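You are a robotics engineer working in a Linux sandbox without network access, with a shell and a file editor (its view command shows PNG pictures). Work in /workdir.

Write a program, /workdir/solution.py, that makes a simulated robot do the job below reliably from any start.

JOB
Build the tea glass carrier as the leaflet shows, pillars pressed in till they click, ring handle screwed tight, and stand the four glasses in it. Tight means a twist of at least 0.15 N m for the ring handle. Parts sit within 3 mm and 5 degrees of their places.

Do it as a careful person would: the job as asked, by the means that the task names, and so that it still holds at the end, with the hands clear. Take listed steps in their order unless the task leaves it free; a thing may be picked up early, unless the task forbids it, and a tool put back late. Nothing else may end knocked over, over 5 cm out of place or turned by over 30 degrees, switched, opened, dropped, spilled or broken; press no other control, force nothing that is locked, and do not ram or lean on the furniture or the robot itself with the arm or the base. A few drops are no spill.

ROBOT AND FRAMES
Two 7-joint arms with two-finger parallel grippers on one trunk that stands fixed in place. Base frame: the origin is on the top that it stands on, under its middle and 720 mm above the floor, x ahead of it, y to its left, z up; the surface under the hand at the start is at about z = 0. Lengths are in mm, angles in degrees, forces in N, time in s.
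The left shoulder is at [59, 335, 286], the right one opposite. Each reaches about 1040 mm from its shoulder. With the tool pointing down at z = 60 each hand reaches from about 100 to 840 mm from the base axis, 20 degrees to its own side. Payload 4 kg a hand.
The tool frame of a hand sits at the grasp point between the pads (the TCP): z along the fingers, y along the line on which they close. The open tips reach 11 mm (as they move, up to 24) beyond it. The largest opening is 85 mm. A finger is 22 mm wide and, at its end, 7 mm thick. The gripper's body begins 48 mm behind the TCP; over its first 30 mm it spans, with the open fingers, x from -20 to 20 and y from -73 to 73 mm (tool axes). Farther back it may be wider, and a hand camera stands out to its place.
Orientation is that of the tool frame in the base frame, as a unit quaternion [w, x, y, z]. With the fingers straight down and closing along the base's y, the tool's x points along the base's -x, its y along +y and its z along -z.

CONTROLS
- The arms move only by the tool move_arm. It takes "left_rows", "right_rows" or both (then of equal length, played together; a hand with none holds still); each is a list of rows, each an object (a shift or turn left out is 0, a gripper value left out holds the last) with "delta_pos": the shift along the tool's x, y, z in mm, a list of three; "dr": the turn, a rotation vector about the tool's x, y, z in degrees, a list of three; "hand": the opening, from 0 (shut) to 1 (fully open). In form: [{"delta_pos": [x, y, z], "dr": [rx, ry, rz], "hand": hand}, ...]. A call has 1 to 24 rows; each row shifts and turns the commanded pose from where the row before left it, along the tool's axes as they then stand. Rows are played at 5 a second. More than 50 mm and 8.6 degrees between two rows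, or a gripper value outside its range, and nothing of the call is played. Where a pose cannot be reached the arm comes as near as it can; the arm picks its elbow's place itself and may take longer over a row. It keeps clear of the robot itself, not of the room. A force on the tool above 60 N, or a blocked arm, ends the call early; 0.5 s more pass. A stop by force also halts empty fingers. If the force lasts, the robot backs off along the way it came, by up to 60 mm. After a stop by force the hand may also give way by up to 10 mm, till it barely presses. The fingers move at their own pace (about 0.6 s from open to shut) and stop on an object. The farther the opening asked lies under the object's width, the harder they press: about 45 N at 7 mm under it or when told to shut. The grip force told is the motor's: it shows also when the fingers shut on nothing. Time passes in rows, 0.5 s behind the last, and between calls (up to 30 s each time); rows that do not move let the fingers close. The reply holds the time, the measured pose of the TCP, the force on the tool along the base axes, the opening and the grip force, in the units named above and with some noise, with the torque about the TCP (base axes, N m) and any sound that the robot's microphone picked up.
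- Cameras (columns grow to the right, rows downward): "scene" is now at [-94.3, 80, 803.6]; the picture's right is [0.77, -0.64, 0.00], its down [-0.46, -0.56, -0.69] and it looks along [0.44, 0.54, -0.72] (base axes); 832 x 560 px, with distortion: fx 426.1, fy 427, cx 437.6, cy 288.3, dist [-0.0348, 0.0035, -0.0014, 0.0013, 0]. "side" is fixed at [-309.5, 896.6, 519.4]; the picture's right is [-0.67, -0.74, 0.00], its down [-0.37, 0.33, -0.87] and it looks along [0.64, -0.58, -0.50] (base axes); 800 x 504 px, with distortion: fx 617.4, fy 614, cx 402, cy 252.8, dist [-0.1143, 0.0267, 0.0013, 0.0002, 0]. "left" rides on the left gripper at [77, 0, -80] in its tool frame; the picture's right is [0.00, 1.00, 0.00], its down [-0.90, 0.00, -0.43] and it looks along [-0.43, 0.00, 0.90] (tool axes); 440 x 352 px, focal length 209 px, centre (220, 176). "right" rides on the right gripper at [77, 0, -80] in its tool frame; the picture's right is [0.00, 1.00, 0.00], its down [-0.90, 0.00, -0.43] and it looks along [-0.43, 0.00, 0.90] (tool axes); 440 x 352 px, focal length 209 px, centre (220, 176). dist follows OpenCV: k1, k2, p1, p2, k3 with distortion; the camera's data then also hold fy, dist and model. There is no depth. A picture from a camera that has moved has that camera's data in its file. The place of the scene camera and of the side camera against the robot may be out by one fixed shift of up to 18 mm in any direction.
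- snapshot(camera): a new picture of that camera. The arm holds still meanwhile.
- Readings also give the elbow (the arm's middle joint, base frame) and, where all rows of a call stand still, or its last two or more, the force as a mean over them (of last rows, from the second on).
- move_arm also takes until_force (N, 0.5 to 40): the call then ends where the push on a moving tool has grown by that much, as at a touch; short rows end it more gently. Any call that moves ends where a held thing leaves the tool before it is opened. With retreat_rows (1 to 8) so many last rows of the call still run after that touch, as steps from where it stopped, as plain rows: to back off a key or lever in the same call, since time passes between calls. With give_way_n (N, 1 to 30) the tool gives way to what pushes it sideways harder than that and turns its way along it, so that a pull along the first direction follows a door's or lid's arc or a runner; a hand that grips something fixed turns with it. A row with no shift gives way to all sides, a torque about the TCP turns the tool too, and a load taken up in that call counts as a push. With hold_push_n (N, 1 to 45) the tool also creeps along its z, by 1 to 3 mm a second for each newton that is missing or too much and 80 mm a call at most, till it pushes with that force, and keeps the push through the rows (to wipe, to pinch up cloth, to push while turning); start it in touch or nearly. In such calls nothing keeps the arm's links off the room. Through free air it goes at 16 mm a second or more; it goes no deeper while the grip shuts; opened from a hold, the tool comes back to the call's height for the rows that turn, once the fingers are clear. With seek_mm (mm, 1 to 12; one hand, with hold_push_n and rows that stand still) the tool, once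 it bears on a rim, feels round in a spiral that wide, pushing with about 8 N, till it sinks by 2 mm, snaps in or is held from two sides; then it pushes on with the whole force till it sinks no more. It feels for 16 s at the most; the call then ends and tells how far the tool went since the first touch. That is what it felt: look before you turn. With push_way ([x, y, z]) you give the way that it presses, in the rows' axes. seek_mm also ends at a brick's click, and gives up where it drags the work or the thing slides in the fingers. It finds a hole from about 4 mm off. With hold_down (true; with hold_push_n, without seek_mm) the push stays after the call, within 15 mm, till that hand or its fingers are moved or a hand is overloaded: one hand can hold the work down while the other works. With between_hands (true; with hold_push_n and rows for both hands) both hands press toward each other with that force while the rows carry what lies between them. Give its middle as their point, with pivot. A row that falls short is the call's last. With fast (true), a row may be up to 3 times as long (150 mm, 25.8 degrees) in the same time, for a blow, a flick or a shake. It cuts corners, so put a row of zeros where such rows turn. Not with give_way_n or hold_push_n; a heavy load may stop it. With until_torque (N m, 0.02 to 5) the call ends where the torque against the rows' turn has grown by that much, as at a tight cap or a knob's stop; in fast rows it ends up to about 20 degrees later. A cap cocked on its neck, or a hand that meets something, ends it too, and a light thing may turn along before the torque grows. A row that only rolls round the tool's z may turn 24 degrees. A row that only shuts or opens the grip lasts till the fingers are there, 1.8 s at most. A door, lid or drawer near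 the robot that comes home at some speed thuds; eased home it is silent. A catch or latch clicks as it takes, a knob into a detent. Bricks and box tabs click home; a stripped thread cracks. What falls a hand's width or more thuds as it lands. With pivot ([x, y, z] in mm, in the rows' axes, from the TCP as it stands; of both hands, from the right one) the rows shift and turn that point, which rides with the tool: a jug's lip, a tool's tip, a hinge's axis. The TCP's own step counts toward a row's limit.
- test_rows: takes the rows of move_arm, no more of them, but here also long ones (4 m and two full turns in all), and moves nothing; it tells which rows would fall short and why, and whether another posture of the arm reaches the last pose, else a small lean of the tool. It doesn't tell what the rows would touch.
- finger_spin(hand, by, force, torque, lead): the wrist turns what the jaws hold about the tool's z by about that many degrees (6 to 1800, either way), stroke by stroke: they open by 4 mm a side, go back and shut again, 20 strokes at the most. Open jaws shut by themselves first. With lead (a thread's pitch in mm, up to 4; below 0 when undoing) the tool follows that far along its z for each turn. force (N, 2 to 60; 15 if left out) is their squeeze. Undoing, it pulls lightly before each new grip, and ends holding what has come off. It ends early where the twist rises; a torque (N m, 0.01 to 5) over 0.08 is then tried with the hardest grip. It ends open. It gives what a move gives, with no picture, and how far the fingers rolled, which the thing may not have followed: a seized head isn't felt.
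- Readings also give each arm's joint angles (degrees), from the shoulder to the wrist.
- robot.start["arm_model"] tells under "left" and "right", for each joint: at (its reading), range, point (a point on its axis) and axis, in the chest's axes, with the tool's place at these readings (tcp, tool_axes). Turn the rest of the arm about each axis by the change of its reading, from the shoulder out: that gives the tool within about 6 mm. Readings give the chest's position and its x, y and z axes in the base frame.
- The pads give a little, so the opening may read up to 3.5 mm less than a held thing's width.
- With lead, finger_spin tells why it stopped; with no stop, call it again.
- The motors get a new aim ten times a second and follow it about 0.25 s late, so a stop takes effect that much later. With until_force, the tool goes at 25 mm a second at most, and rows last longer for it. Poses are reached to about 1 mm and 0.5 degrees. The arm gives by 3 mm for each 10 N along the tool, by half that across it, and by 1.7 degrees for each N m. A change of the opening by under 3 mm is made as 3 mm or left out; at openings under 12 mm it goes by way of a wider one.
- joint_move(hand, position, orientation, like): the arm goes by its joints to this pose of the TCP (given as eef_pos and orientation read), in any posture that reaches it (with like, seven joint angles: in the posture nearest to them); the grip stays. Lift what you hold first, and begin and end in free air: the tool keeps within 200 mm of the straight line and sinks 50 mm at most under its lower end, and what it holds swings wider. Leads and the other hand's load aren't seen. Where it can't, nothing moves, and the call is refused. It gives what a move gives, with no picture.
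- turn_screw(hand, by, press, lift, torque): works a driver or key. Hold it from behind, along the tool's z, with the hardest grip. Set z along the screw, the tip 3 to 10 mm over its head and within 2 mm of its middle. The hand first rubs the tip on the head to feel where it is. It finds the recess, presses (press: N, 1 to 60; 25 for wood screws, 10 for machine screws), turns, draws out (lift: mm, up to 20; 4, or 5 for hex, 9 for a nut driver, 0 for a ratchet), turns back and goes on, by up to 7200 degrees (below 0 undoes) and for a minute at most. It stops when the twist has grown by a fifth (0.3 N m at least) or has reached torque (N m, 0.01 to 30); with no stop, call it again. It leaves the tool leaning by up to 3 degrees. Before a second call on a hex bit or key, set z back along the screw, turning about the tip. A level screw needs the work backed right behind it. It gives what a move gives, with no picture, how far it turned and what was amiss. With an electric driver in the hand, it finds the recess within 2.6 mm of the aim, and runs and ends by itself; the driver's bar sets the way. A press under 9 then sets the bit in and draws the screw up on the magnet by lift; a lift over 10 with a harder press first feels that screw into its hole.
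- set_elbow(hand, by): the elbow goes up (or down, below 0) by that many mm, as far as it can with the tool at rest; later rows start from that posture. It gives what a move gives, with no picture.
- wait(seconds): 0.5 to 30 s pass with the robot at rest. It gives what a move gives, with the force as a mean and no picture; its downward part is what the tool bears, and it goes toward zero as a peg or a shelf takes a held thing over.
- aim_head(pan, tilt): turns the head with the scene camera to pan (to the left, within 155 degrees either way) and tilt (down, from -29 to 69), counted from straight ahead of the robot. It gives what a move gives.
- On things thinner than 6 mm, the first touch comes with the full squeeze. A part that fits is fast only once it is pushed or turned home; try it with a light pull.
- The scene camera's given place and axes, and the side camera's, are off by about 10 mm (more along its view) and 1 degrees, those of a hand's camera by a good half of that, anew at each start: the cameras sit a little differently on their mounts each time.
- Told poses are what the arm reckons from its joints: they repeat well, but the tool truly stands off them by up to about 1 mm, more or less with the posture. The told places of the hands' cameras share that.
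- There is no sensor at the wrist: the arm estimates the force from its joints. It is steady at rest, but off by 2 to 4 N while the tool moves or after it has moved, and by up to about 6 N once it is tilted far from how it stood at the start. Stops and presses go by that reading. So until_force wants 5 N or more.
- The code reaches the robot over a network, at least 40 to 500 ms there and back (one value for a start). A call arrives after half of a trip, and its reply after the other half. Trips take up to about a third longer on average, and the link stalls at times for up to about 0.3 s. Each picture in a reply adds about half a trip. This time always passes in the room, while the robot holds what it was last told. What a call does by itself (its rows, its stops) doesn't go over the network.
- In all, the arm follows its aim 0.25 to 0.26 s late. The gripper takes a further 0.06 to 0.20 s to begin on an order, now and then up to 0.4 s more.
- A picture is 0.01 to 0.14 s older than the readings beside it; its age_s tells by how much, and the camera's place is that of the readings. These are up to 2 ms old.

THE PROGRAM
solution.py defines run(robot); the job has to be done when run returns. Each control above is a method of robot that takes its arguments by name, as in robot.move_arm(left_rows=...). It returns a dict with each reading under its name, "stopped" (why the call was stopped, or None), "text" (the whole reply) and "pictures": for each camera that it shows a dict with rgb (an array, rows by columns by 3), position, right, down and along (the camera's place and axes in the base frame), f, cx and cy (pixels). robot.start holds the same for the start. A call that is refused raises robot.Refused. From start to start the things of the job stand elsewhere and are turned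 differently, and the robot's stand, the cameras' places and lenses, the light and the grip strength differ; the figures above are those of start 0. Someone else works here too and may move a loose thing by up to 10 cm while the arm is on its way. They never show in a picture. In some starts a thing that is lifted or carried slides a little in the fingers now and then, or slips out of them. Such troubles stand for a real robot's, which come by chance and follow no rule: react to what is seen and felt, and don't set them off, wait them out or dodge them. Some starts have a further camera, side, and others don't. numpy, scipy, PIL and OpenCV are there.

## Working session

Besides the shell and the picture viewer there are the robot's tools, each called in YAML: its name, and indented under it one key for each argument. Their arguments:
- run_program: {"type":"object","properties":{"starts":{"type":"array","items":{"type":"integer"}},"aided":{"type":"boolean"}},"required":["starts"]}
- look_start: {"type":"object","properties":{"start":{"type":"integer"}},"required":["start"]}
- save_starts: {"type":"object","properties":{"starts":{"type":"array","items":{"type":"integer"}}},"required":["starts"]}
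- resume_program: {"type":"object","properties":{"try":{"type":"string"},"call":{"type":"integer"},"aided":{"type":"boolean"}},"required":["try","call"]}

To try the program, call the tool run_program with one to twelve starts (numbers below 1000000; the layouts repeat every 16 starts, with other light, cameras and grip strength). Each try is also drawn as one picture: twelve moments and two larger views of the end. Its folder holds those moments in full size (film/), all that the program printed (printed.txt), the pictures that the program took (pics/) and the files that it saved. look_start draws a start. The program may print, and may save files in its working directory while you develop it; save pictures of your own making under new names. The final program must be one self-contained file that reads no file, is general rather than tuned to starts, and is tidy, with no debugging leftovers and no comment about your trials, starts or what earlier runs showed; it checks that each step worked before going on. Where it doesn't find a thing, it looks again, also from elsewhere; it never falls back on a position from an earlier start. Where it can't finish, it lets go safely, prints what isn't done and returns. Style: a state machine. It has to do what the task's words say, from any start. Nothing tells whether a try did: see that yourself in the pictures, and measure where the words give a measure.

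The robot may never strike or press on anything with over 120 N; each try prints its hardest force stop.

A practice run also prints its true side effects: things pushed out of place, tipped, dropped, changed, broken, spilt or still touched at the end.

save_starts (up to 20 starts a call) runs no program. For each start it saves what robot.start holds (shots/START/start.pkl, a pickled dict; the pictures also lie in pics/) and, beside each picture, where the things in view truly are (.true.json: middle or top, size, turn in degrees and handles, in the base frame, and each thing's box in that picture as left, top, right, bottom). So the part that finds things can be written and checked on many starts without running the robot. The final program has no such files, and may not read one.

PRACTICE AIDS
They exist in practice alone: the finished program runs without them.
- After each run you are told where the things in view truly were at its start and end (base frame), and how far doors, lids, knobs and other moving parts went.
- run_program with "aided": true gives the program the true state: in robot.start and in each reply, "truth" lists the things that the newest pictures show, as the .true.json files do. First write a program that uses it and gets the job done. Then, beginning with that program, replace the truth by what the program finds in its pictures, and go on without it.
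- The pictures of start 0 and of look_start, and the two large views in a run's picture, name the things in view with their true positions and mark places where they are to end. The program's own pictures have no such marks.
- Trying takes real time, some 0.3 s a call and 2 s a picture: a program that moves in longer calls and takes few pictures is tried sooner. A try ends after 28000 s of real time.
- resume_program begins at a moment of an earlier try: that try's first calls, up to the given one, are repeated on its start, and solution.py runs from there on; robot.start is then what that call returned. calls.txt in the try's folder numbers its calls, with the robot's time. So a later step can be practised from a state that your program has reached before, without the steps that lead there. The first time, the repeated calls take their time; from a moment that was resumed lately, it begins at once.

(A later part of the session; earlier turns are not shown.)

```bash
cd /workdir; ls; ls -d runs/047*; for d in runs/047*; do echo == $d; grep -a -E "Setback|HEARD|DROPPED|Not done|is built|BUG|^twist|^proof" $d/log.txt | cut -c1-220; done | head -300
```

```text
build.py
cal.pkl
col.py
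crops.py
devlib.py
e1.py
e30.py
e31.py
e32.py
e33.py
e34.py
ed.py
exp0.py
explib.py
final_a.py
final_b.py
final_c.py
geo.py
gl.pkl
heldset.pk
heldset2.pk
jj.py
lay.py
lg.sh
lib.py
meas.py
mem.txt
mkresume.py
mont.py
moved.py
o.txt
o1.py
o2.py
o20.py
o21.py
o22.py
o23.py
o24.py
o25.py
o26.py
o27.py
o28.py
o29.py
o3.py
o30.py
o31.py
o32.py
o33.py
o34.py
o35.py
o36.py
o37.py
o38.py
o39.py
o4.py
o40.py
o41.py
o42.py
o43.py
o44.py
o45.py
o46.py
o47.py
o48.py
o49.py
o5.py
o50.py
o51.py
o6.py
o7.py
o8.py
o9.py
off.py
p1.png
pics
rim.py
runs
scene_008_start16.pkl
scene_008_start26.pkl
scene_009_start14.pkl
scene_009_start17.pkl
scene_009_start19.pkl
scene_009_start20.pkl
scene_009_start25.pkl
scene_009_start27.pkl
scene_009_start31.pkl
scene_009_start7.pkl
shots
sim2.py
simlite.py
slides.py
solution.py
src
src_v1
src_v10
src_v2
src_v3
src_v4
src_v5
src_v6
src_v7
src_v8
src_v9
st.py
start0
summ.py
t_drop.py
t_drop2.py
t_drop3.py
t_fault.py
t_lift.py
t_noskirt.py
t_resume.py
t_sauc.py
t_survey.py
t_x.py
v
vw.py
x12.pkl
runs/047_start8000
runs/047_start8001
runs/047_start8003
runs/047_start8004
runs/047_start8006
runs/047_start8008
runs/047_start8009
runs/047_start8011
runs/047_start8013
runs/047_start8014
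== runs/047_start8000
DROPPED pillar [220.9 249.7 158.6]
Setback: dropped on purpose.
DROPPED pillar [221.2 249.3 157.9]
Setback: dropped on purpose.
DROPPED pillar [273.5 305.7 128.5]
Setback: dropped on purpose.
DROPPED pillar [275.3 306.1 202.3]
Setback: dropped on purpose.
DROPPED ring handle [394.1 258.3 158.6]
Setback: dropped on purpose.
twist [429.6 424.8 157.7] [ 0.1 -0.8  6.1] [-0.05  0.04 -0.33] 25.7 89 
twist [429.8 425.2 173.7] [-4.7 -2.4 22.1] [-0.1   0.05 -0.39] 6.8 90 
twist [429.7 424.9 173.4] [-4.8 -2.3 22. ] [-0.1   0.02 -0.47] 6.8 90 
twist [429.6 425.4 172.7] [-5.6 -2.9 21.7] [-0.09  0.13 -0.24] 6.8 90 
twist [429.9 425.1 172. ] [-4.  -1.5 20.7] [-0.4  -0.13 -0.39] 6.8 90 
twist [429.9 425.6 171.3] [-3.2  1.8 22.3] [-0.32  0.11 -0.46] 6.8 90 
twist [430.2 425.2 170.8] [-6.4 -1.3 22.1] [-0.1   0.16 -0.35] 6.8 90 
twist [430.3 425.4 170.3] [-1.3  1.6  2.1] [-0.29 -0.09 -0.53] 6.8 80 stopped in row 21 (left hand): the torque grew by 
proof [430.3 425.4 170.3] [-6.5  0.1 22.2] [-0.29  0.27  0.05] 7.1 86
Not done: 4 x glass.
== runs/047_start8001
DROPPED pillar [217.   52.2 143.8]
Setback: dropped on purpose.
DROPPED pillar [274.1 116.2 146.1]
Setback: dropped on purpose.
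DROPPED pillar [271.3  51.4 144. ]
Setback: dropped on purpose.
DROPPED pillar [318.4 166.3 127. ]
Setback: dropped on purpose.
DROPPED ring handle [373.4  46.2  89.5]
Setback: dropped on purpose.
HEARD 1054.6 : thud
DROPPED ring handle [394.1  56.6 211.1]
Setback: dropped on purpose.
twist [428.4 224.1 157.6] [-3.3  5.1  6.4] [-0.51 -0.3   0.  ] 25.7 88 
twist [429.5 225.8 174.2] [-6.8 10.2 22.5] [-0.29 -0.39 -0.22] 6.8 90 
twist [429.6 225.1 173.3] [-4.4  9.6 21.7] [-0.41  0.05 -0.01] 6.8 90 
twist [430.4 225.2 173.1] [-4.6  9.9 21.5] [ 0.03 -0.11 -0.17] 6.8 90 
twist [430.8 224.4 172.2] [-5.2  9.5 20.3] [-0.35 -0.02 -0.09] 6.8 90 
twist [431.3 223.8 171.8] [-7.6  7.6 19.8] [ 0.19 -0.26 -0.02] 6.8 90 
twist [432.1 223.6 171.5] [-7.   7.9 23.4] [-0.15 -0.16 -0.09] 6.8 90 
twist [432.  223.8 170.2] [0.2 3.1 2. ] [-0.29  0.28 -0.24] 6.8 83 stopped in row 21 (left hand): the torque grew by 
proof [432.2 223.8 170.2] [-6.6  3.7 20.8] [-0.32  0.08  0.27] 7.1 90
twist [431.8 220.7 170.4] [-1.1  2.8  0.9] [-0.36  0.08 -0.32] 6.8 -84 stopped in row 5 (left hand): the torque grew by t
proof [431.8 220.8 170.4] [-6.1  2.2 21.3] [-0.34  0.12  0.28] 7.1 -78
twist [431.7 219.9 170.6] [-0.3  2.9  0.4] [-0.5   0.19 -0.13] 6.8 -77 stopped in row 5 (left hand): the torque grew by t
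proof [431.8 219.9 170.5] [-6.   2.2 21.9] [-0.04  0.28  0.41] 7.1 -71
Not done: 4 x glass.
== runs/047_start8003
DROPPED pillar [217.4   2.4 144.1]
Setback: dropped on purpose.
DROPPED pillar [286.4  74.3 143.1]
Setback: dropped on purpose.
DROPPED pillar [283.9  71.  143.6]
Setback: dropped on purpose.
DROPPED pillar [318.6 115.8 128.8]
Setback: dropped on purpose.
DROPPED ring handle [396.4 -20.1  61.3]
Setback: dropped on purpose.
DROPPED ring handle [424.5   4.7  99.3]
Setback: dropped on purpose.
twist [429.  174.6 157.7] [1.7 2.6 5.7] [-0.11 -0.06  0.01] 25.5 81 
twist [429.4 175.  174.2] [-3.5  4.5 23.1] [ 0.18  0.4  -0.14] 6.9 90 
twist [429.8 175.3 173.2] [-3.6  5.6 24. ] [-0.11  0.17 -0.14] 6.9 90 
twist [429.7 174.8 173.1] [-4.3  5.3 23.7] [0.03 0.15 0.05] 6.9 90 
twist [429.6 174.1 171.7] [-2.8  3.7 21.1] [-0.06  0.13 -0.02] 6.9 90 
twist [429.5 173.6 171.8] [-4.5  2.  23.1] [-0.07  0.08 -0.09] 6.9 90 
twist [429.4 174.  171. ] [-3.3  4.3 23.5] [-0.11  0.08  0.05] 6.9 90 
twist [429.6 173.9 170.3] [0.7 1.5 0.1] [-0.32 -0.06  0.09] 7.1 89 stopped in row 21 (left hand): the torque grew by 
proof [429.6 173.9 170.2] [-6.9  2.4 22. ] [ 0.04 -0.11  0.38] 7.1 95
twist [428.2 173.4 170.4] [-0.9  0.4  0.6] [ 0.18 -0.1  -0.15] 6.9 -78 stopped in row 5 (left hand): the torque grew by t
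proof [428.3 173.4 170.3] [-5.3  4.2 20.6] [0.04 0.2  0.63] 7.1 -72
Not done: 4 x glass.
== runs/047_start8004
DROPPED pillar [217.2  52.  144.3]
Setback: dropped on purpose.
DROPPED pillar [320.3 123.5 143.6]
Setback: dropped on purpose.
DROPPED pillar [274.2 116.9 143.6]
Setback: dropped on purpose.
Setback: the move was stopped (stopped in row 3 (left hand): the held thing left the tool; the commanded pose is now the measured one).
DROPPED pillar [271.7 106.7 143.7]
Setback: dropped on purpose.
DROPPED ring handle [505.2  76.5  61.5]
Setback: dropped on purpose.
DROPPED ring handle [386.9  43.6  89.9]
Setback: dropped on purpose.
twist [429.4 224.5 162. ] [-2.9  2.7  6.9] [0.18 0.11 0.34] 25.9 88 
twist [429.8 224.3 173.5] [-5.7  2.9 21.5] [0.19 0.46 0.2 ] 6.8 90 
twist [430.8 224.6 172.8] [-4.6  2.4 23.8] [0.14 0.44 0.29] 6.8 91 
twist [431.5 224.8 172.1] [-5.2  2.2 21.4] [0.38 0.28 0.25] 6.8 90 
twist [432.5 224.5 171.7] [-4.9  3.7 23.2] [0.07 0.52 0.27] 6.8 90 
twist [432.8 224.2 171. ] [-3.8  2.8 21.5] [0.33 0.57 0.31] 6.8 90 
twist [433.5 224.5 170.2] [-5.8  5.6 21.5] [0.09 0.38 0.26] 6.8 90 
twist [433.5 222.8 169.8] [-5.6  0.9 19.9] [0.26 0.46 0.65] 7.3 89 
twist [433.4 223.1 169.9] [ 1.3 -2.1  2.7] [0.58 0.52 0.19] 6.8 -74 stopped in row 6 (left hand): the torque grew by t
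proof [433.5 223.2 169.8] [-3.4  0.7 20.4] [0.14 0.64 0.74] 7.6 -68
Not done: 4 x glass.
== runs/047_start8006
DROPPED pillar [274.5 167.5 144.3]
Setback: dropped on purpose.
DROPPED pillar [270.5 101.6 142.9]
Setback: dropped on purpose.
DROPPED pillar [271.4 102.6 144.5]
Setback: dropped on purpose.
DROPPED pillar [270.6 157.5 129.4]
Setback: dropped on purpose.
Setback: no pillar is in sight.
Setback: no pillar is in sight.
DROPPED ring handle [408.6 102.3  61.4]
Setback: dropped on purpose.
HEARD 1797.7 : thud
DROPPED ring handle [381.6 106.9 208.4]
Setback: dropped on purpose.
twist [428.2 274.4 158.1] [-2.3  0.7  6.8] [ 0.04 -0.16  0.04] 25.5 90 
twist [428.6 275.3 173.1] [-5.   1.  18.6] [ 0.08  0.   -0.02] 6.6 90 
twist [428.6 275.7 172.7] [-6.4  0.1 23. ] [ 0.19 -0.11 -0.07] 6.6 90 
twist [429.2 276.1 172.1] [-3.7  6.3 21. ] [-0.1   0.21  0.11] 6.6 90 
twist [428.5 275.7 171.4] [-4.3  2.4 23.5] [ 0.05  0.24 -0.01] 6.6 90 
twist [429.  276.4 170.7] [-2.2  7.5 21.3] [0.   0.23 0.09] 6.6 90 
twist [429.1 275.8 170.1] [-4.3  5.1 21.9] [-0.01 -0.08 -0.11] 6.6 90 
twist [429.1 276.2 169.3] [-1.5  3.8 20.5] [0.2  0.25 0.19] 7.3 89 
twist [428.2 273.9 169.5] [-3.5 -1.5  1.3] [ 0.35 -0.38 -0.04] 7.3 -76 stopped in row 6 (left hand): the torque grew by t
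proof [428.3 274.  169.4] [-8.7 -0.8 20.2] [ 0.32 -0.23  0.53] 7.7 -70
Not done: 4 x glass.
== runs/047_start8008
DROPPED pillar [266.6 107.2 144.3]
Setback: dropped on purpose.
DROPPED pillar [217.2 107.8 142.3]
Setback: dropped on purpose.
DROPPED pillar [272.2 107.6 145.2]
Setback: dropped on purpose.
DROPPED pillar [347.1 202.6 128.9]
Setback: dropped on purpose.
Setback: the move was stopped (stopped in row 4 (left hand): the held thing left the tool; the commanded pose is now the measured one).
DROPPED ring handle [394.9 101.1 125.5]
Setback: dropped on purpose.
DROPPED ring handle [410.   53.8 101.2]
Setback: dropped on purpose.
twist [429.1 225.4 158. ] [1.  0.9 3.6] [ 0.29 -0.3   0.  ] 25.6 88 
twist [429.  224.9 173.7] [-3.1  0.1 24.7] [ 0.28  0.45 -0.07] 6.8 90 
twist [428.8 224.5 173.3] [-5.1 -0.2 21.9] [ 0.42  0.12 -0.08] 6.8 89 
twist [429.5 225.1 172.5] [-3.7  3.2 21.7] [ 0.03  0.59 -0.02] 6.8 90 
twist [429.7 224.6 171.9] [-3.1  0.1 21.8] [ 0.31  0.33 -0.07] 6.8 90 
twist [429.3 224.6 171.2] [-2.1 -0.6 22. ] [ 0.2   0.69 -0.05] 6.8 90 
twist [429.5 224.6 170.6] [-3.8  0.6 22.8] [-0.13  0.39  0.08] 6.8 89 
twist [429.  224.6 170.1] [-0.4  1.5  2.3] [ 0.12  0.12 -0.21] 6.8 75 stopped in row 21 (left hand): the torque grew by 
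proof [428.9 224.6 170.1] [-5.9  0.9 22.2] [0.21 0.35 0.08] 7.2 81
twist [427.9 226.  170.7] [-2.   0.7  1. ] [ 0.34 -0.04  0.04] 6.8 -85 stopped in row 5 (left hand): the torque grew by t
proof [428.1 226.  170.2] [-8.3  1.7 23.7] [0.34 0.31 0.45] 7.2 -79
Not done: 4 x glass.
== runs/047_start8009
DROPPED pillar [217.2  52.2 143.7]
Setback: dropped on purpose.
DROPPED pillar [280.8 161.4 143.5]
Setback: dropped on purpose.
DROPPED pillar [217.7  51.7 143.8]
Setback: dropped on purpose.
DROPPED pillar [216.9  52.4 127.8]
Setback: dropped on purpose.
HEARD 987.4 : thud
Setback: the move was stopped (stopped in row 9 (left hand): the held thing left the tool; the commanded pose is now the measured one).
Setback: the move was stopped (stopped in row 5 (left hand): the held thing left the tool; the commanded pose is now the measured one).
Setback: the fingers did not close on the pillar.
Setback: the hand finds no way to the pillar.
Setback: the hand finds no way to the pillar.
Setback: the hand finds no way to the pillar.
Setback: the hand finds no way to the pillar.
Setback: the hand finds no way to the pillar.
Setback: the hand finds no way to the pillar.
Setback: the hand finds no way to the pillar.
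Setback: the hand finds no way to the pillar.
Setback: the hand finds no way to the pillar.
Setback: the hand finds no way to the pillar.
Setback: the hand finds no way to the pillar.
Not done: 1 x pillar, 1 x plate, 1 x sleeve, 1 x ring handle, 4 x glass.
== runs/047_start8011
DROPPED pillar [168.   57.  143.3]
Setback: dropped on purpose.
DROPPED pillar [166.9   2.4 143. ]
Setback: dropped on purpose.
DROPPED pillar [222.2   2.4 143.8]
Setback: dropped on purpose.
DROPPED pillar [168.   57.5 128.8]
Setback: dropped on purpose.
HEARD 830.0 : thud
Setback: the move was stopped (stopped in row 4 (left hand): the held thing left the tool; the commanded pose is now the measured one).
DROPPED ring handle [444.1  11.8  74.9]
Setback: dropped on purpose.
DROPPED ring handle [286.2  -5.4  99.5]
Setback: dropped on purpose.
twist [379.7 175.6 158.5] [-0.8 -0.6  5.3] [0.34 0.52 0.14] 25.7 90 
twist [380.1 174.7 173.8] [-4.8  0.3 21.4] [0.4  0.47 0.08] 6.7 90 
twist [380.9 175.4 173.1] [-3.5  2.5 21.9] [ 0.12  0.5  -0.05] 6.7 90 
twist [380.8 175.3 172.4] [-5.5  0.5 22.1] [ 0.31  0.51 -0.03] 6.7 90 
twist [380.5 174.7 171.9] [-4.3 -0.9 20.6] [0.08 0.8  0.  ] 6.7 90 
twist [381.  175.1 171.3] [-4.8  1.9 21.5] [0.14 0.52 0.02] 6.7 90 
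twist [381.1 174.8 170.8] [-4.3  0.1 21.5] [ 0.25  0.48 -0.02] 6.7 90 
twist [381.9 174.9 170.2] [ 0.5 -0.6  0.5] [ 0.12  0.2  -0.03] 6.7 80 stopped in row 22 (left hand): the torque grew by 
proof [381.9 174.9 170.2] [-5.4  2.3 21.4] [0.36 0.18 0.28] 7.2 86
twist [382.4 175.7 170.4] [ 0.5  1.6 -0.3] [ 0.08  0.21 -0.16] 6.7 -71 stopped in row 6 (left hand): the torque grew by t
proof [382.5 175.8 170.3] [-4.8  1.3 23.4] [0.27 0.44 0.39] 7.2 -65
twist [382.1 175.1 170.8] [-0.3 -1.9  0.2] [ 0.55  0.42 -0.32] 7.2 -64 stopped in row 5 (left hand): the torque grew by t
proof [382.4 175.1 169.9] [-5.4 -0.4 20.2] [0.46 0.53 0.68] 8.4 -59
Not done: 4 x glass.
== runs/047_start8013
DROPPED pillar [166.9   2.4 143.4]
Setback: dropped on purpose.
DROPPED pillar [167.    1.8 143.9]
Setback: dropped on purpose.
DROPPED pillar [265.1 106.5 143.8]
Setback: dropped on purpose.
DROPPED pillar [221.4   1.2 143.9]
Setback: dropped on purpose.
DROPPED ring handle [381.7 -19.2  84.8]
Setback: dropped on purpose.
HEARD 1125.3 : thud
DROPPED ring handle [356.4   7.8 208.5]
Setback: dropped on purpose.
twist [378.9 174.3 157.8] [-0.7 -2.5  2.7] [-0.05  0.17 -0.05] 25.6 90 
twist [379.7 174.9 173.5] [-9.7  5.  24.3] [-0.05 -0.05 -0.06] 6.7 89 
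twist [380.6 175.  173.1] [-8.5  5.6 24. ] [0.07 0.1  0.  ] 6.7 90 
twist [380.9 174.1 172.8] [-9.5  2.  21.7] [ 0.25 -0.15 -0.02] 6.7 90 
twist [381.2 174.3 172.2] [-5.7  4.1 22.8] [-0.08  0.42 -0.08] 6.7 90 
twist [381.6 174.4 171.8] [-6.3  4.4 21.3] [-0.09  0.25 -0.12] 6.7 90 
twist [382.3 174.3 171.1] [-6.4  2.8 20.4] [ 0.14  0.19 -0.08] 6.7 90 
twist [383.2 173.8 170.6] [-8.   4.3 23.8] [ 0.09 -0.06  0.19] 6.7 89 
twist [383.6 174.8 170.5] [-1.6  1.4  1.6] [-0.09 -0.07 -0.17] 6.7 -79 stopped in row 5 (left hand): the torque grew by t
proof [383.7 174.8 170.4] [-8.1  3.7 21.9] [-0.05 -0.04  0.36] 7.1 -73
Not done: 4 x glass.
== runs/047_start8014
DROPPED pillar [275.1 115.5 142.8]
Setback: dropped on purpose.
DROPPED pillar [271.5 106.1 143.7]
Setback: dropped on purpose.
DROPPED pillar [307.4 147.9 144.1]
Setback: dropped on purpose.
DROPPED pillar [286.6 131.1 129.2]
Setback: dropped on purpose.
Setback: the move was stopped (stopped in row 4 (left hand): the held thing left the tool; the commanded pose is now the measured one).
Setback: the move was stopped (stopped in row 2 (left hand): the held thing left the tool; the commanded pose is now the measured one).
DROPPED ring handle [423.4  46.7  97.3]
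Setback: dropped on purpose.
HEARD 1529.7 : thud
DROPPED ring handle [395.7  55.8 209.6]
Setback: dropped on purpose.
Setback: the ring handle does not go in.
twist [427.1 219.8 163.3] [-1.4  0.1  4.8] [-0.09  0.33  0.11] 26.1 87 
twist [427.8 220.8 174.1] [-7.1  4.6 23.3] [0.28 0.03 0.07] 6.7 90 
twist [427.8 220.6 174.2] [-4.   4.2 20.2] [ 0.07  0.36 -0.14] 6.7 90 
twist [428.1 220.  173.1] [-4.5  4.9 23.2] [0.33 0.28 0.02] 6.7 90 
twist [429.  220.7 173. ] [-6.1  6.3 23.8] [ 0.11  0.33 -0.06] 6.7 90 
twist [428.9 219.3 172.2] [-6.2  2.4 22.8] [-0.06  0.37  0.1 ] 6.7 90 
twist [429.7 219.9 171.2] [-6.2  3.4 20.5] [ 0.36 -0.18  0.07] 6.7 90 
twist [430.  219.4 170.8] [-6.1  5.1 19.8] [0.08 0.   0.15] 6.7 90 
twist [429.2 217.7 170.5] [-1.5  2.2  0.4] [ 0.14  0.12 -0.06] 6.7 -64 stopped in row 7 (left hand): the torque grew by t
proof [429.2 217.8 170.5] [-6.   2.9 21.6] [-0.07  0.26  0.52] 7.2 -58
Not done: 4 x glass.
```

```bash
cd /workdir; wc -l src/*.py; cat src/70_job.py
```

```text
   194 src/10_core.py
   203 src/20_arm.py
   141 src/30_camera.py
   316 src/35_shapes.py
    37 src/40_square.py
   321 src/45_search.py
   263 src/50_plan.py
   290 src/60_hand.py
   358 src/70_job.py
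  2123 total
# ---------------------------------------------------------------------------------------------
# The job, as a state machine: each state is a method that returns the next one
# ---------------------------------------------------------------------------------------------

LOOKOUTS = [(420, 290, 400), (420, 140, 400), (380, 450, 400), (330, 250, 440)]
SURVEY = [(110, -130), (-90, -130), (-150, 150), (-20, 150), (130, 150)]        # in the board's frame
WIDER_SURVEY = [(150, 0), (20, -190), (-200, -100), (-220, 60), (-220, 220), (-60, 240), (120, 230), (0, 0)]
SETBACKS_PER_STEP, SETBACKS_IN_ALL = 9, 30
TOLERANCE, WELL_CENTRED = 3.0, 1.5


class Job:
    def __init__(self, robot):
        self.robot = robot
        self.arm = Arm(robot, "left")
        self.camera = Camera(self.arm)
        self.scene = self.hand = None
        self.views = []                 # pictures that still show the scene as it is
        self.target = None              # the thing being worked on
        self.kind = None
        self.setbacks = self.all_setbacks = self.strokes = self.nudges = 0

    def run(self):
        state = self.make_room
        while state:
            print('==', state.__name__, self.arm.reply['t'])  # DEV
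            try:
                state = state()
            except (Setback, ValueError, self.robot.Refused) as trouble:       # ValueError: a fit with nothing to go on
                print(f"Setback: {trouble}.")
                if isinstance(trouble, ValueError): import traceback; print('BUG', traceback.format_exc())  # DEV
                self.setbacks += 1
                self.all_setbacks += 1
                spent = self.setbacks > SETBACKS_PER_STEP or self.all_setbacks > SETBACKS_IN_ALL
                state = None if state == self.finish else self.finish if spent else self.recover
        self.report()

    def steps_left(self):
        left = list(STEPS)
        for thing in self.scene.mounted if self.scene else ():
            left.remove(thing.shape)
        return left

    def report(self):
        left = [shape.name for shape in self.steps_left()]
        if left:
            print("Not done: " + ", ".join(f"{left.count(name)} x {name}" for name in dict.fromkeys(left)) + ".")
        elif any(norm(off_seat(glass)) > TOLERANCE for glass in self.scene.glasses):
            print("Not done: the carrier is built and filled, but a glass stands off the middle of its seat.")
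        else:
            print("The carrier is built and the four glasses stand in it.")

    # ----- finding things

    def make_room(self):
        other = Arm(self.robot, "right")
        other.rise(330)
        other.move(Pose([330, -330, 360], tool_orientation(-60)))
        return self.find_board

    def overview(self):
        arm = self.arm
        place = self.scene.board([80, 30, 390]) if self.scene else np.array(LOOKOUTS[self.setbacks % len(LOOKOUTS)])
        if arm.flipped:
            arm.unwind(place)
        arm.rise(300, step=40)
        arm.move(Pose(place, tool_orientation(180)), opening=MAX_OPENING)
        arm.raise_elbow()
        return self.camera.look()

    def find_board(self):
        """Finds the base, sets the camera up on it, and then finds the board and the leaflet."""
        arm, camera = self.arm, Camera(self.arm)
        self.camera = camera
        view = self.overview()
        score, base = spot(view, BASE, BOARD_HEIGHT + BASE_HEIGHT)
        if score < 0.4:
            raise Setback("the base is not in sight")
        self.views = [view]
        bearing = heading(base.p - arm.shoulder)
        for roll, lean in ((-120, 0), (-40, 0), (0, 20), (0, -20), (40, 0), (120, 0)):
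            R = tool_orientation(bearing - 180 - roll, spin(bearing)[:2, :2] @ [0, -lean])
            arm.move(Pose(base.p - 175 * R[:, 2], R))
            self.views.append(camera.look())
        base = calibrate(camera, self.views, base)
        print('calibrated', score, base.pose.p, base.support, camera.correction.p)  # DEV
        if base.support < 0.5:
            raise Setback("the pictures of the base do not agree")
        camera.slack = 3
        camera.balance(self.views, base.pose)
        board = fit_pose([view], BOARD, spot(view, BOARD, BOARD_HEIGHT)[1], LEVEL, (8, 5, 3, 2))
        print('board', board.pose.p, board.pose.yaw, board.support, leaflet_foot(view, board.pose))  # DEV
        if board.support < 0.3 or not within(board.pose.inverse()(base.pose.p), BOARD_HALF):
            raise Setback("the board is not in sight")
        self.scene = Scene(board.pose, leaflet_foot(view, board.pose), base.pose)
        self.hand = Hand(arm, camera, self.scene)
        return self.survey

    def look_at_carrier(self):
        """Finds the carrier again, looks at it from all round, and strikes off what is not in it."""
        scene = self.scene
        self.views = [self.overview()]
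        board = fit_pose(self.views, BOARD, spot(self.views[0], BOARD, BOARD_HEIGHT)[1], LEVEL, (8, 5, 3, 2))
        print('board', board.pose.p, board.pose.yaw, board.support)  # DEV
        if board.support > 0.4:
            scene.board = board.pose
        scene.locate_base(self.views[0])
        close = self.hand.look_at(scene.base.p + 50 * UP, 260, 4)
        if not scene.refit_base(close) and not any(scene.locate_base(view) for view in close):
            raise Setback("the carrier is not in sight")
        self.views += close
        scene.review(close)

    def survey(self):
        """Looks over the whole board and finds all the loose parts anew."""
        scene, hand = self.scene, self.hand
        if not self.views:
            self.look_at_carrier()
        if self.steps_left() and (part := self.part_in_seat()):
            self.target = part
            return {PILLAR: self.press, HANDLE: self.tighten}.get(part.shape, self.check)
        for corner in SURVEY:
            self.views += hand.look_at(scene.board([*corner, 25]), 310, 2)
        scene.loose = []
        scene.search(self.views)
        if any(scene.missing(shape) for shape in STEPS):
            for corner in WIDER_SURVEY:
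                self.views += hand.look_at(scene.board([*corner, 25]), 240 + 10 * self.setbacks, 2, self.views)
            scene.search(self.views)
        if doubtful := [t for t in scene.loose if t.shape in self.steps_left()[:1] and t.score < SURE_SCORE + 0.07]:
            for thing in doubtful:
                self.views += hand.look_at(thing.pose.p, 200, 3)
            scene.loose = [t for t in scene.loose if t not in doubtful]
            scene.search(self.views)
        for t in scene.loose: print('  ', t.shape.name, t.pose.p, round(t.pose.tilt), round(t.score, 2))  # DEV
        return self.choose

    def part_in_seat(self):
        """The part that is next, if it already sits in one of its seats."""
        shape = self.steps_left()[0]
        seats = self.scene.seats(shape, 15 if shape is HANDLE else 360)
        for group in [seats] if shape is HANDLE else ([seat] for seat in seats):
            if part := self.scene.seated(self.views, shape, group, 7.0 if shape is HANDLE else 3.0):
                return part
        return None

    # ----- moving parts

    def choose(self):
        self.views = []
        if not self.steps_left():
            return self.inspect
        shape = self.steps_left()[0]
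        things = [t for t in self.scene.loose if t.shape is shape]
        if not things:
            if shape is PILLAR and self.setbacks > 1 and not self.scene.saucer.moves:
                self.target = None
                return self.shift_saucer
            raise Setback(f"no {shape.name} is in sight")
        things.sort(key=lambda t: (t.score < SURE_SCORE, not t.upright, -t.score))
        first = self.setbacks // 2 % len(things)
        self.target = next((t for t in things[first:-1] if plan(self.hand.space(), t)), things[-1])
        return self.fetch

    def fetch(self):
        hand, thing = self.hand, self.target
        views = hand.look_at(thing.pose.p, 200, 1 if thing.pose.tilt < 1 else 3)
        hand.refit(thing, views)
        if self.scene.at_saucer(thing) and not self.scene.saucer.moves:
            return self.shift_saucer
        due = thing.shape is self.steps_left()[0]
        if not (found := plan(hand.space(), thing, due)):
            if due and (other := self.scene.neighbour(thing)):
                self.target = other
                return self.fetch
            raise Setback(f"the hand finds no way to the {thing.shape.name}")
        grasp, self.kind = found
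        print('plan', self.kind.name, grasp)  # DEV
        hand.pick(thing, grasp, views)
        return self.mount if self.kind is Kind.MOUNT else self.put_down

    def shift_saucer(self):
        """Draws the saucer a little way off the part that has rolled against it, or that its rim may hide."""
        hand, scene, saucer = self.hand, self.scene, self.scene.saucer
        scene.refit_saucer(hand.look_at(saucer.pose.p, 240, 2))
        part = self.target.pose.p if self.target else scene.board([*RACK[0], 0])
        shift = 30 * unit((saucer.pose.p - part) * [1, 1, 0])
        saucer.moves += 1
        hand.drag(saucer.pose.at_height(0).p, shift)
        saucer.pose = saucer.pose.shifted(shift)
        scene.refit_saucer(hand.look_at(saucer.pose.p, 240, 2))
        return self.fetch if self.target else self.survey

    def goal(self):
        hand = self.hand
        return Errand(hand.space(), self.target, self.kind).reachable_goal(hand.held.pose, hand.grasp.opening)

    def put_down(self):
        """Puts the held part down on a free spot, or else back where it was."""
        thing = self.target
        pose = self.goal() or thing.pose
        self.hand.set_down(pose)
        thing.pose, thing.moves = pose, thing.moves + 1
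        self.scene.loose.append(thing)
        return self.fetch if thing.shape is self.steps_left()[0] else self.choose

    def mount(self):
        hand, shape, clicks = self.hand, self.hand.held.shape, self.arm.clicks
        if not (goal := self.goal()):
            raise Setback(f"the hand finds no way to put the {shape.name} in")
        seat = self.scene.base.inverse() * goal
        hand.insert(seat)
        self.target = Thing(shape, seat)
        if shape is HANDLE:
            return self.start_thread
        clicked = shape is not PILLAR or hand.press((8, 6), clicks)
        hand.let_go()
        hand.withdraw()
        return self.check if clicked else self.press

    def press(self):
        """Presses a pillar home by its shoulder, with the fingers shut round its upper pin."""
        hand, arm, scene = self.hand, self.arm, self.scene
        space = hand.space()
        tools = [Pose(scene.base(self.target.pose([0, 0, 22 + fingertip(6)])), tool_orientation(yaw))
                 for yaw in range(0, 360, 15)]
        tool = min(tools, key=lambda tool: space.cost(tool, 20) + space.effort(tool))
        hand.travel(tool.raised(50), 20)
        arm.move(tool.raised(12))
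        arm.settle(tool.raised(12))
        arm.move(tool.raised(3), step=3, until_force=7)
        arm.grip(5)
        hand.press((10, 6, 4), arm.clicks)
        high = arm.pose.p[2] - tool.p[2]
        print('pressed', arm.opening, high)  # DEV
        arm.release(24)
        hand.withdraw()
        if high > 1.5:
            raise Setback("the pillar does not go home")
        return self.check

    def start_thread(self):
        """Gives the ring handle, still held by its hub, its first turn on the rod."""
        hand, arm = self.hand, self.arm
        hand.twist(np.clip(90 - arm.roll(arm.pose), 90, 210), 6)
        self.target.pose.R = spin((arm.pose * hand.held.pose).yaw - self.scene.base.yaw)
        self.strokes = 0
        hand.let_go(64)
        return self.tighten

    def tighten(self):
        """Gives the ring handle up to half a turn, holding the ring by its flat sides."""
        hand, arm, scene, ring = self.hand, self.arm, self.scene, self.target

        def tool():
            middle = scene.base * ring.pose.raised(max(0.0, 4 - 0.6 * self.strokes))
            poses = [Pose(middle([0, 0, 13]), tool_orientation(middle.yaw + turn)) for turn in (90, 270)]
            return min(poses, key=lambda pose: abs(arm.roll(pose) + 45))

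        if norm((arm.aim.p - tool().p)[:2]) > 6 or arm.flipped:
            hand.travel(tool().raised(60), 64)
        else:
            arm.move(arm.aim.at_height(tool().p[2]), step=10)
        arm.move(tool(), step=12, turn=22, opening=64)
        arm.raise_elbow()
        if not scene.refit_base([self.camera.look().past([scene.base(ring.points)])]):
            raise Setback("the carrier is not where it was")
        arm.settle(tool())
        if not 3 < arm.grip(0) < 11 or self.strokes > 20:
            arm.release(64)
            raise Setback("the ring handle does not sit on its thread")
        before = arm.pose
        tight = hand.twist(90 - arm.roll(before), HOLD_DOWN)
        ring.pose.R = spin(ring.pose.yaw + arm.pose.yaw - before.yaw)
        self.strokes += 1
        arm.release(64)
        if not tight:
            return self.tighten
        hand.withdraw()
        return self.check

    # ----- checking

    def check(self):
        """Makes sure by sight that the part just put in sits in its place."""
        scene, part = self.scene, self.target
        middle = scene.base(part.pose.p)
        scene.mounted.append(part)
        views = self.hand.look_at(middle + 10 * UP, 200, 1 + min(self.setbacks, 2))
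        if not scene.refit_base(views) or not scene.seated(views, part.shape, [part.pose]):
            scene.mounted.remove(part)
            raise Setback(f"the {part.shape.name} does not show in its place")
        self.setbacks = self.hand.variety = 0
        return self.gauge if part.shape is HANDLE else self.survey if self.views else self.choose

    def gauge(self):
        """Looks at the base through the clamped plate, so that the glasses will stand true to their seats."""
        views = self.hand.look_at(self.scene.base.p + 30 * UP, 220, 3)
        if not self.scene.refit_base(views):
            raise Setback("the carrier is not where it was")
        self.scene.refit_plate(views)
        return self.survey if self.views else self.choose

    def inspect(self):
        self.look_at_carrier()
        if self.steps_left():
            raise Setback(f"the {self.steps_left()[0].name} is not in its place")
        self.target = max(self.scene.glasses, key=lambda glass: norm(off_seat(glass)))
        return self.centre if norm(off_seat(self.target)) > WELL_CENTRED and self.nudges < 8 else self.finish

    def centre(self):
        """Sets a glass, within the play that its hole leaves it, on the middle of its seat."""
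        scene, glass, error = self.scene, self.target, off_seat(self.target)
        scene.mounted.remove(glass)
        self.views, self.nudges = [], self.nudges + 1
        self.target, self.kind = Thing(GLASS, scene.base * glass.pose), Kind.MOUNT
        self.hand.nudge(self.target, -scene.base.R @ error)
        self.target = Thing(GLASS, glass.pose.shifted(-error))
        return self.check

    def recover(self):
        """Tries again with what the hand still holds; else frees the hand and looks at everything anew."""
        hand, arm = self.hand, self.arm
        self.views = []
        arm.play([{}] * 4)
        arm.aim = arm.pose
        if not hand:
            return self.find_board
        hand.variety = min(4.0, 0.8 * (self.setbacks - 1))
        if not hand.holds():
            hand.let_go(max(arm.opening, hand.grasp.opening if hand.grasp else 0))
            hand.withdraw()
            return self.survey
        arm.rise(min(arm.aim.p[2] + 40, 280), step=10)
        view, beyond = hand.look()
        hand.refit_held(view)
        if self.kind is Kind.MOUNT and self.scene.locate_base(beyond) and self.setbacks % 3 and self.goal():
            return self.mount
        self.kind = Kind.LAY if hand.held.shape is PILLAR or self.kind is Kind.LAY else Kind.STAND
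        return self.put_down

    def finish(self):
        """Sets down what the hand may still hold, and takes the hand clear."""
        hand, arm = self.hand, self.arm
        arm.aim = arm.pose
        if hand and hand.holds():
            self.kind = Kind.LAY if hand.held.shape is PILLAR else Kind.STAND
            try:
                self.put_down()
            except (Setback, self.robot.Refused):
                arm.move(arm.aim.at_height(0), step=5, until_force=7)
        arm.release(max(arm.opening, hand.grasp.opening if hand and hand.grasp else 0))
        arm.rise(320)
        return None


def run(robot):
    Job(robot).run()
```

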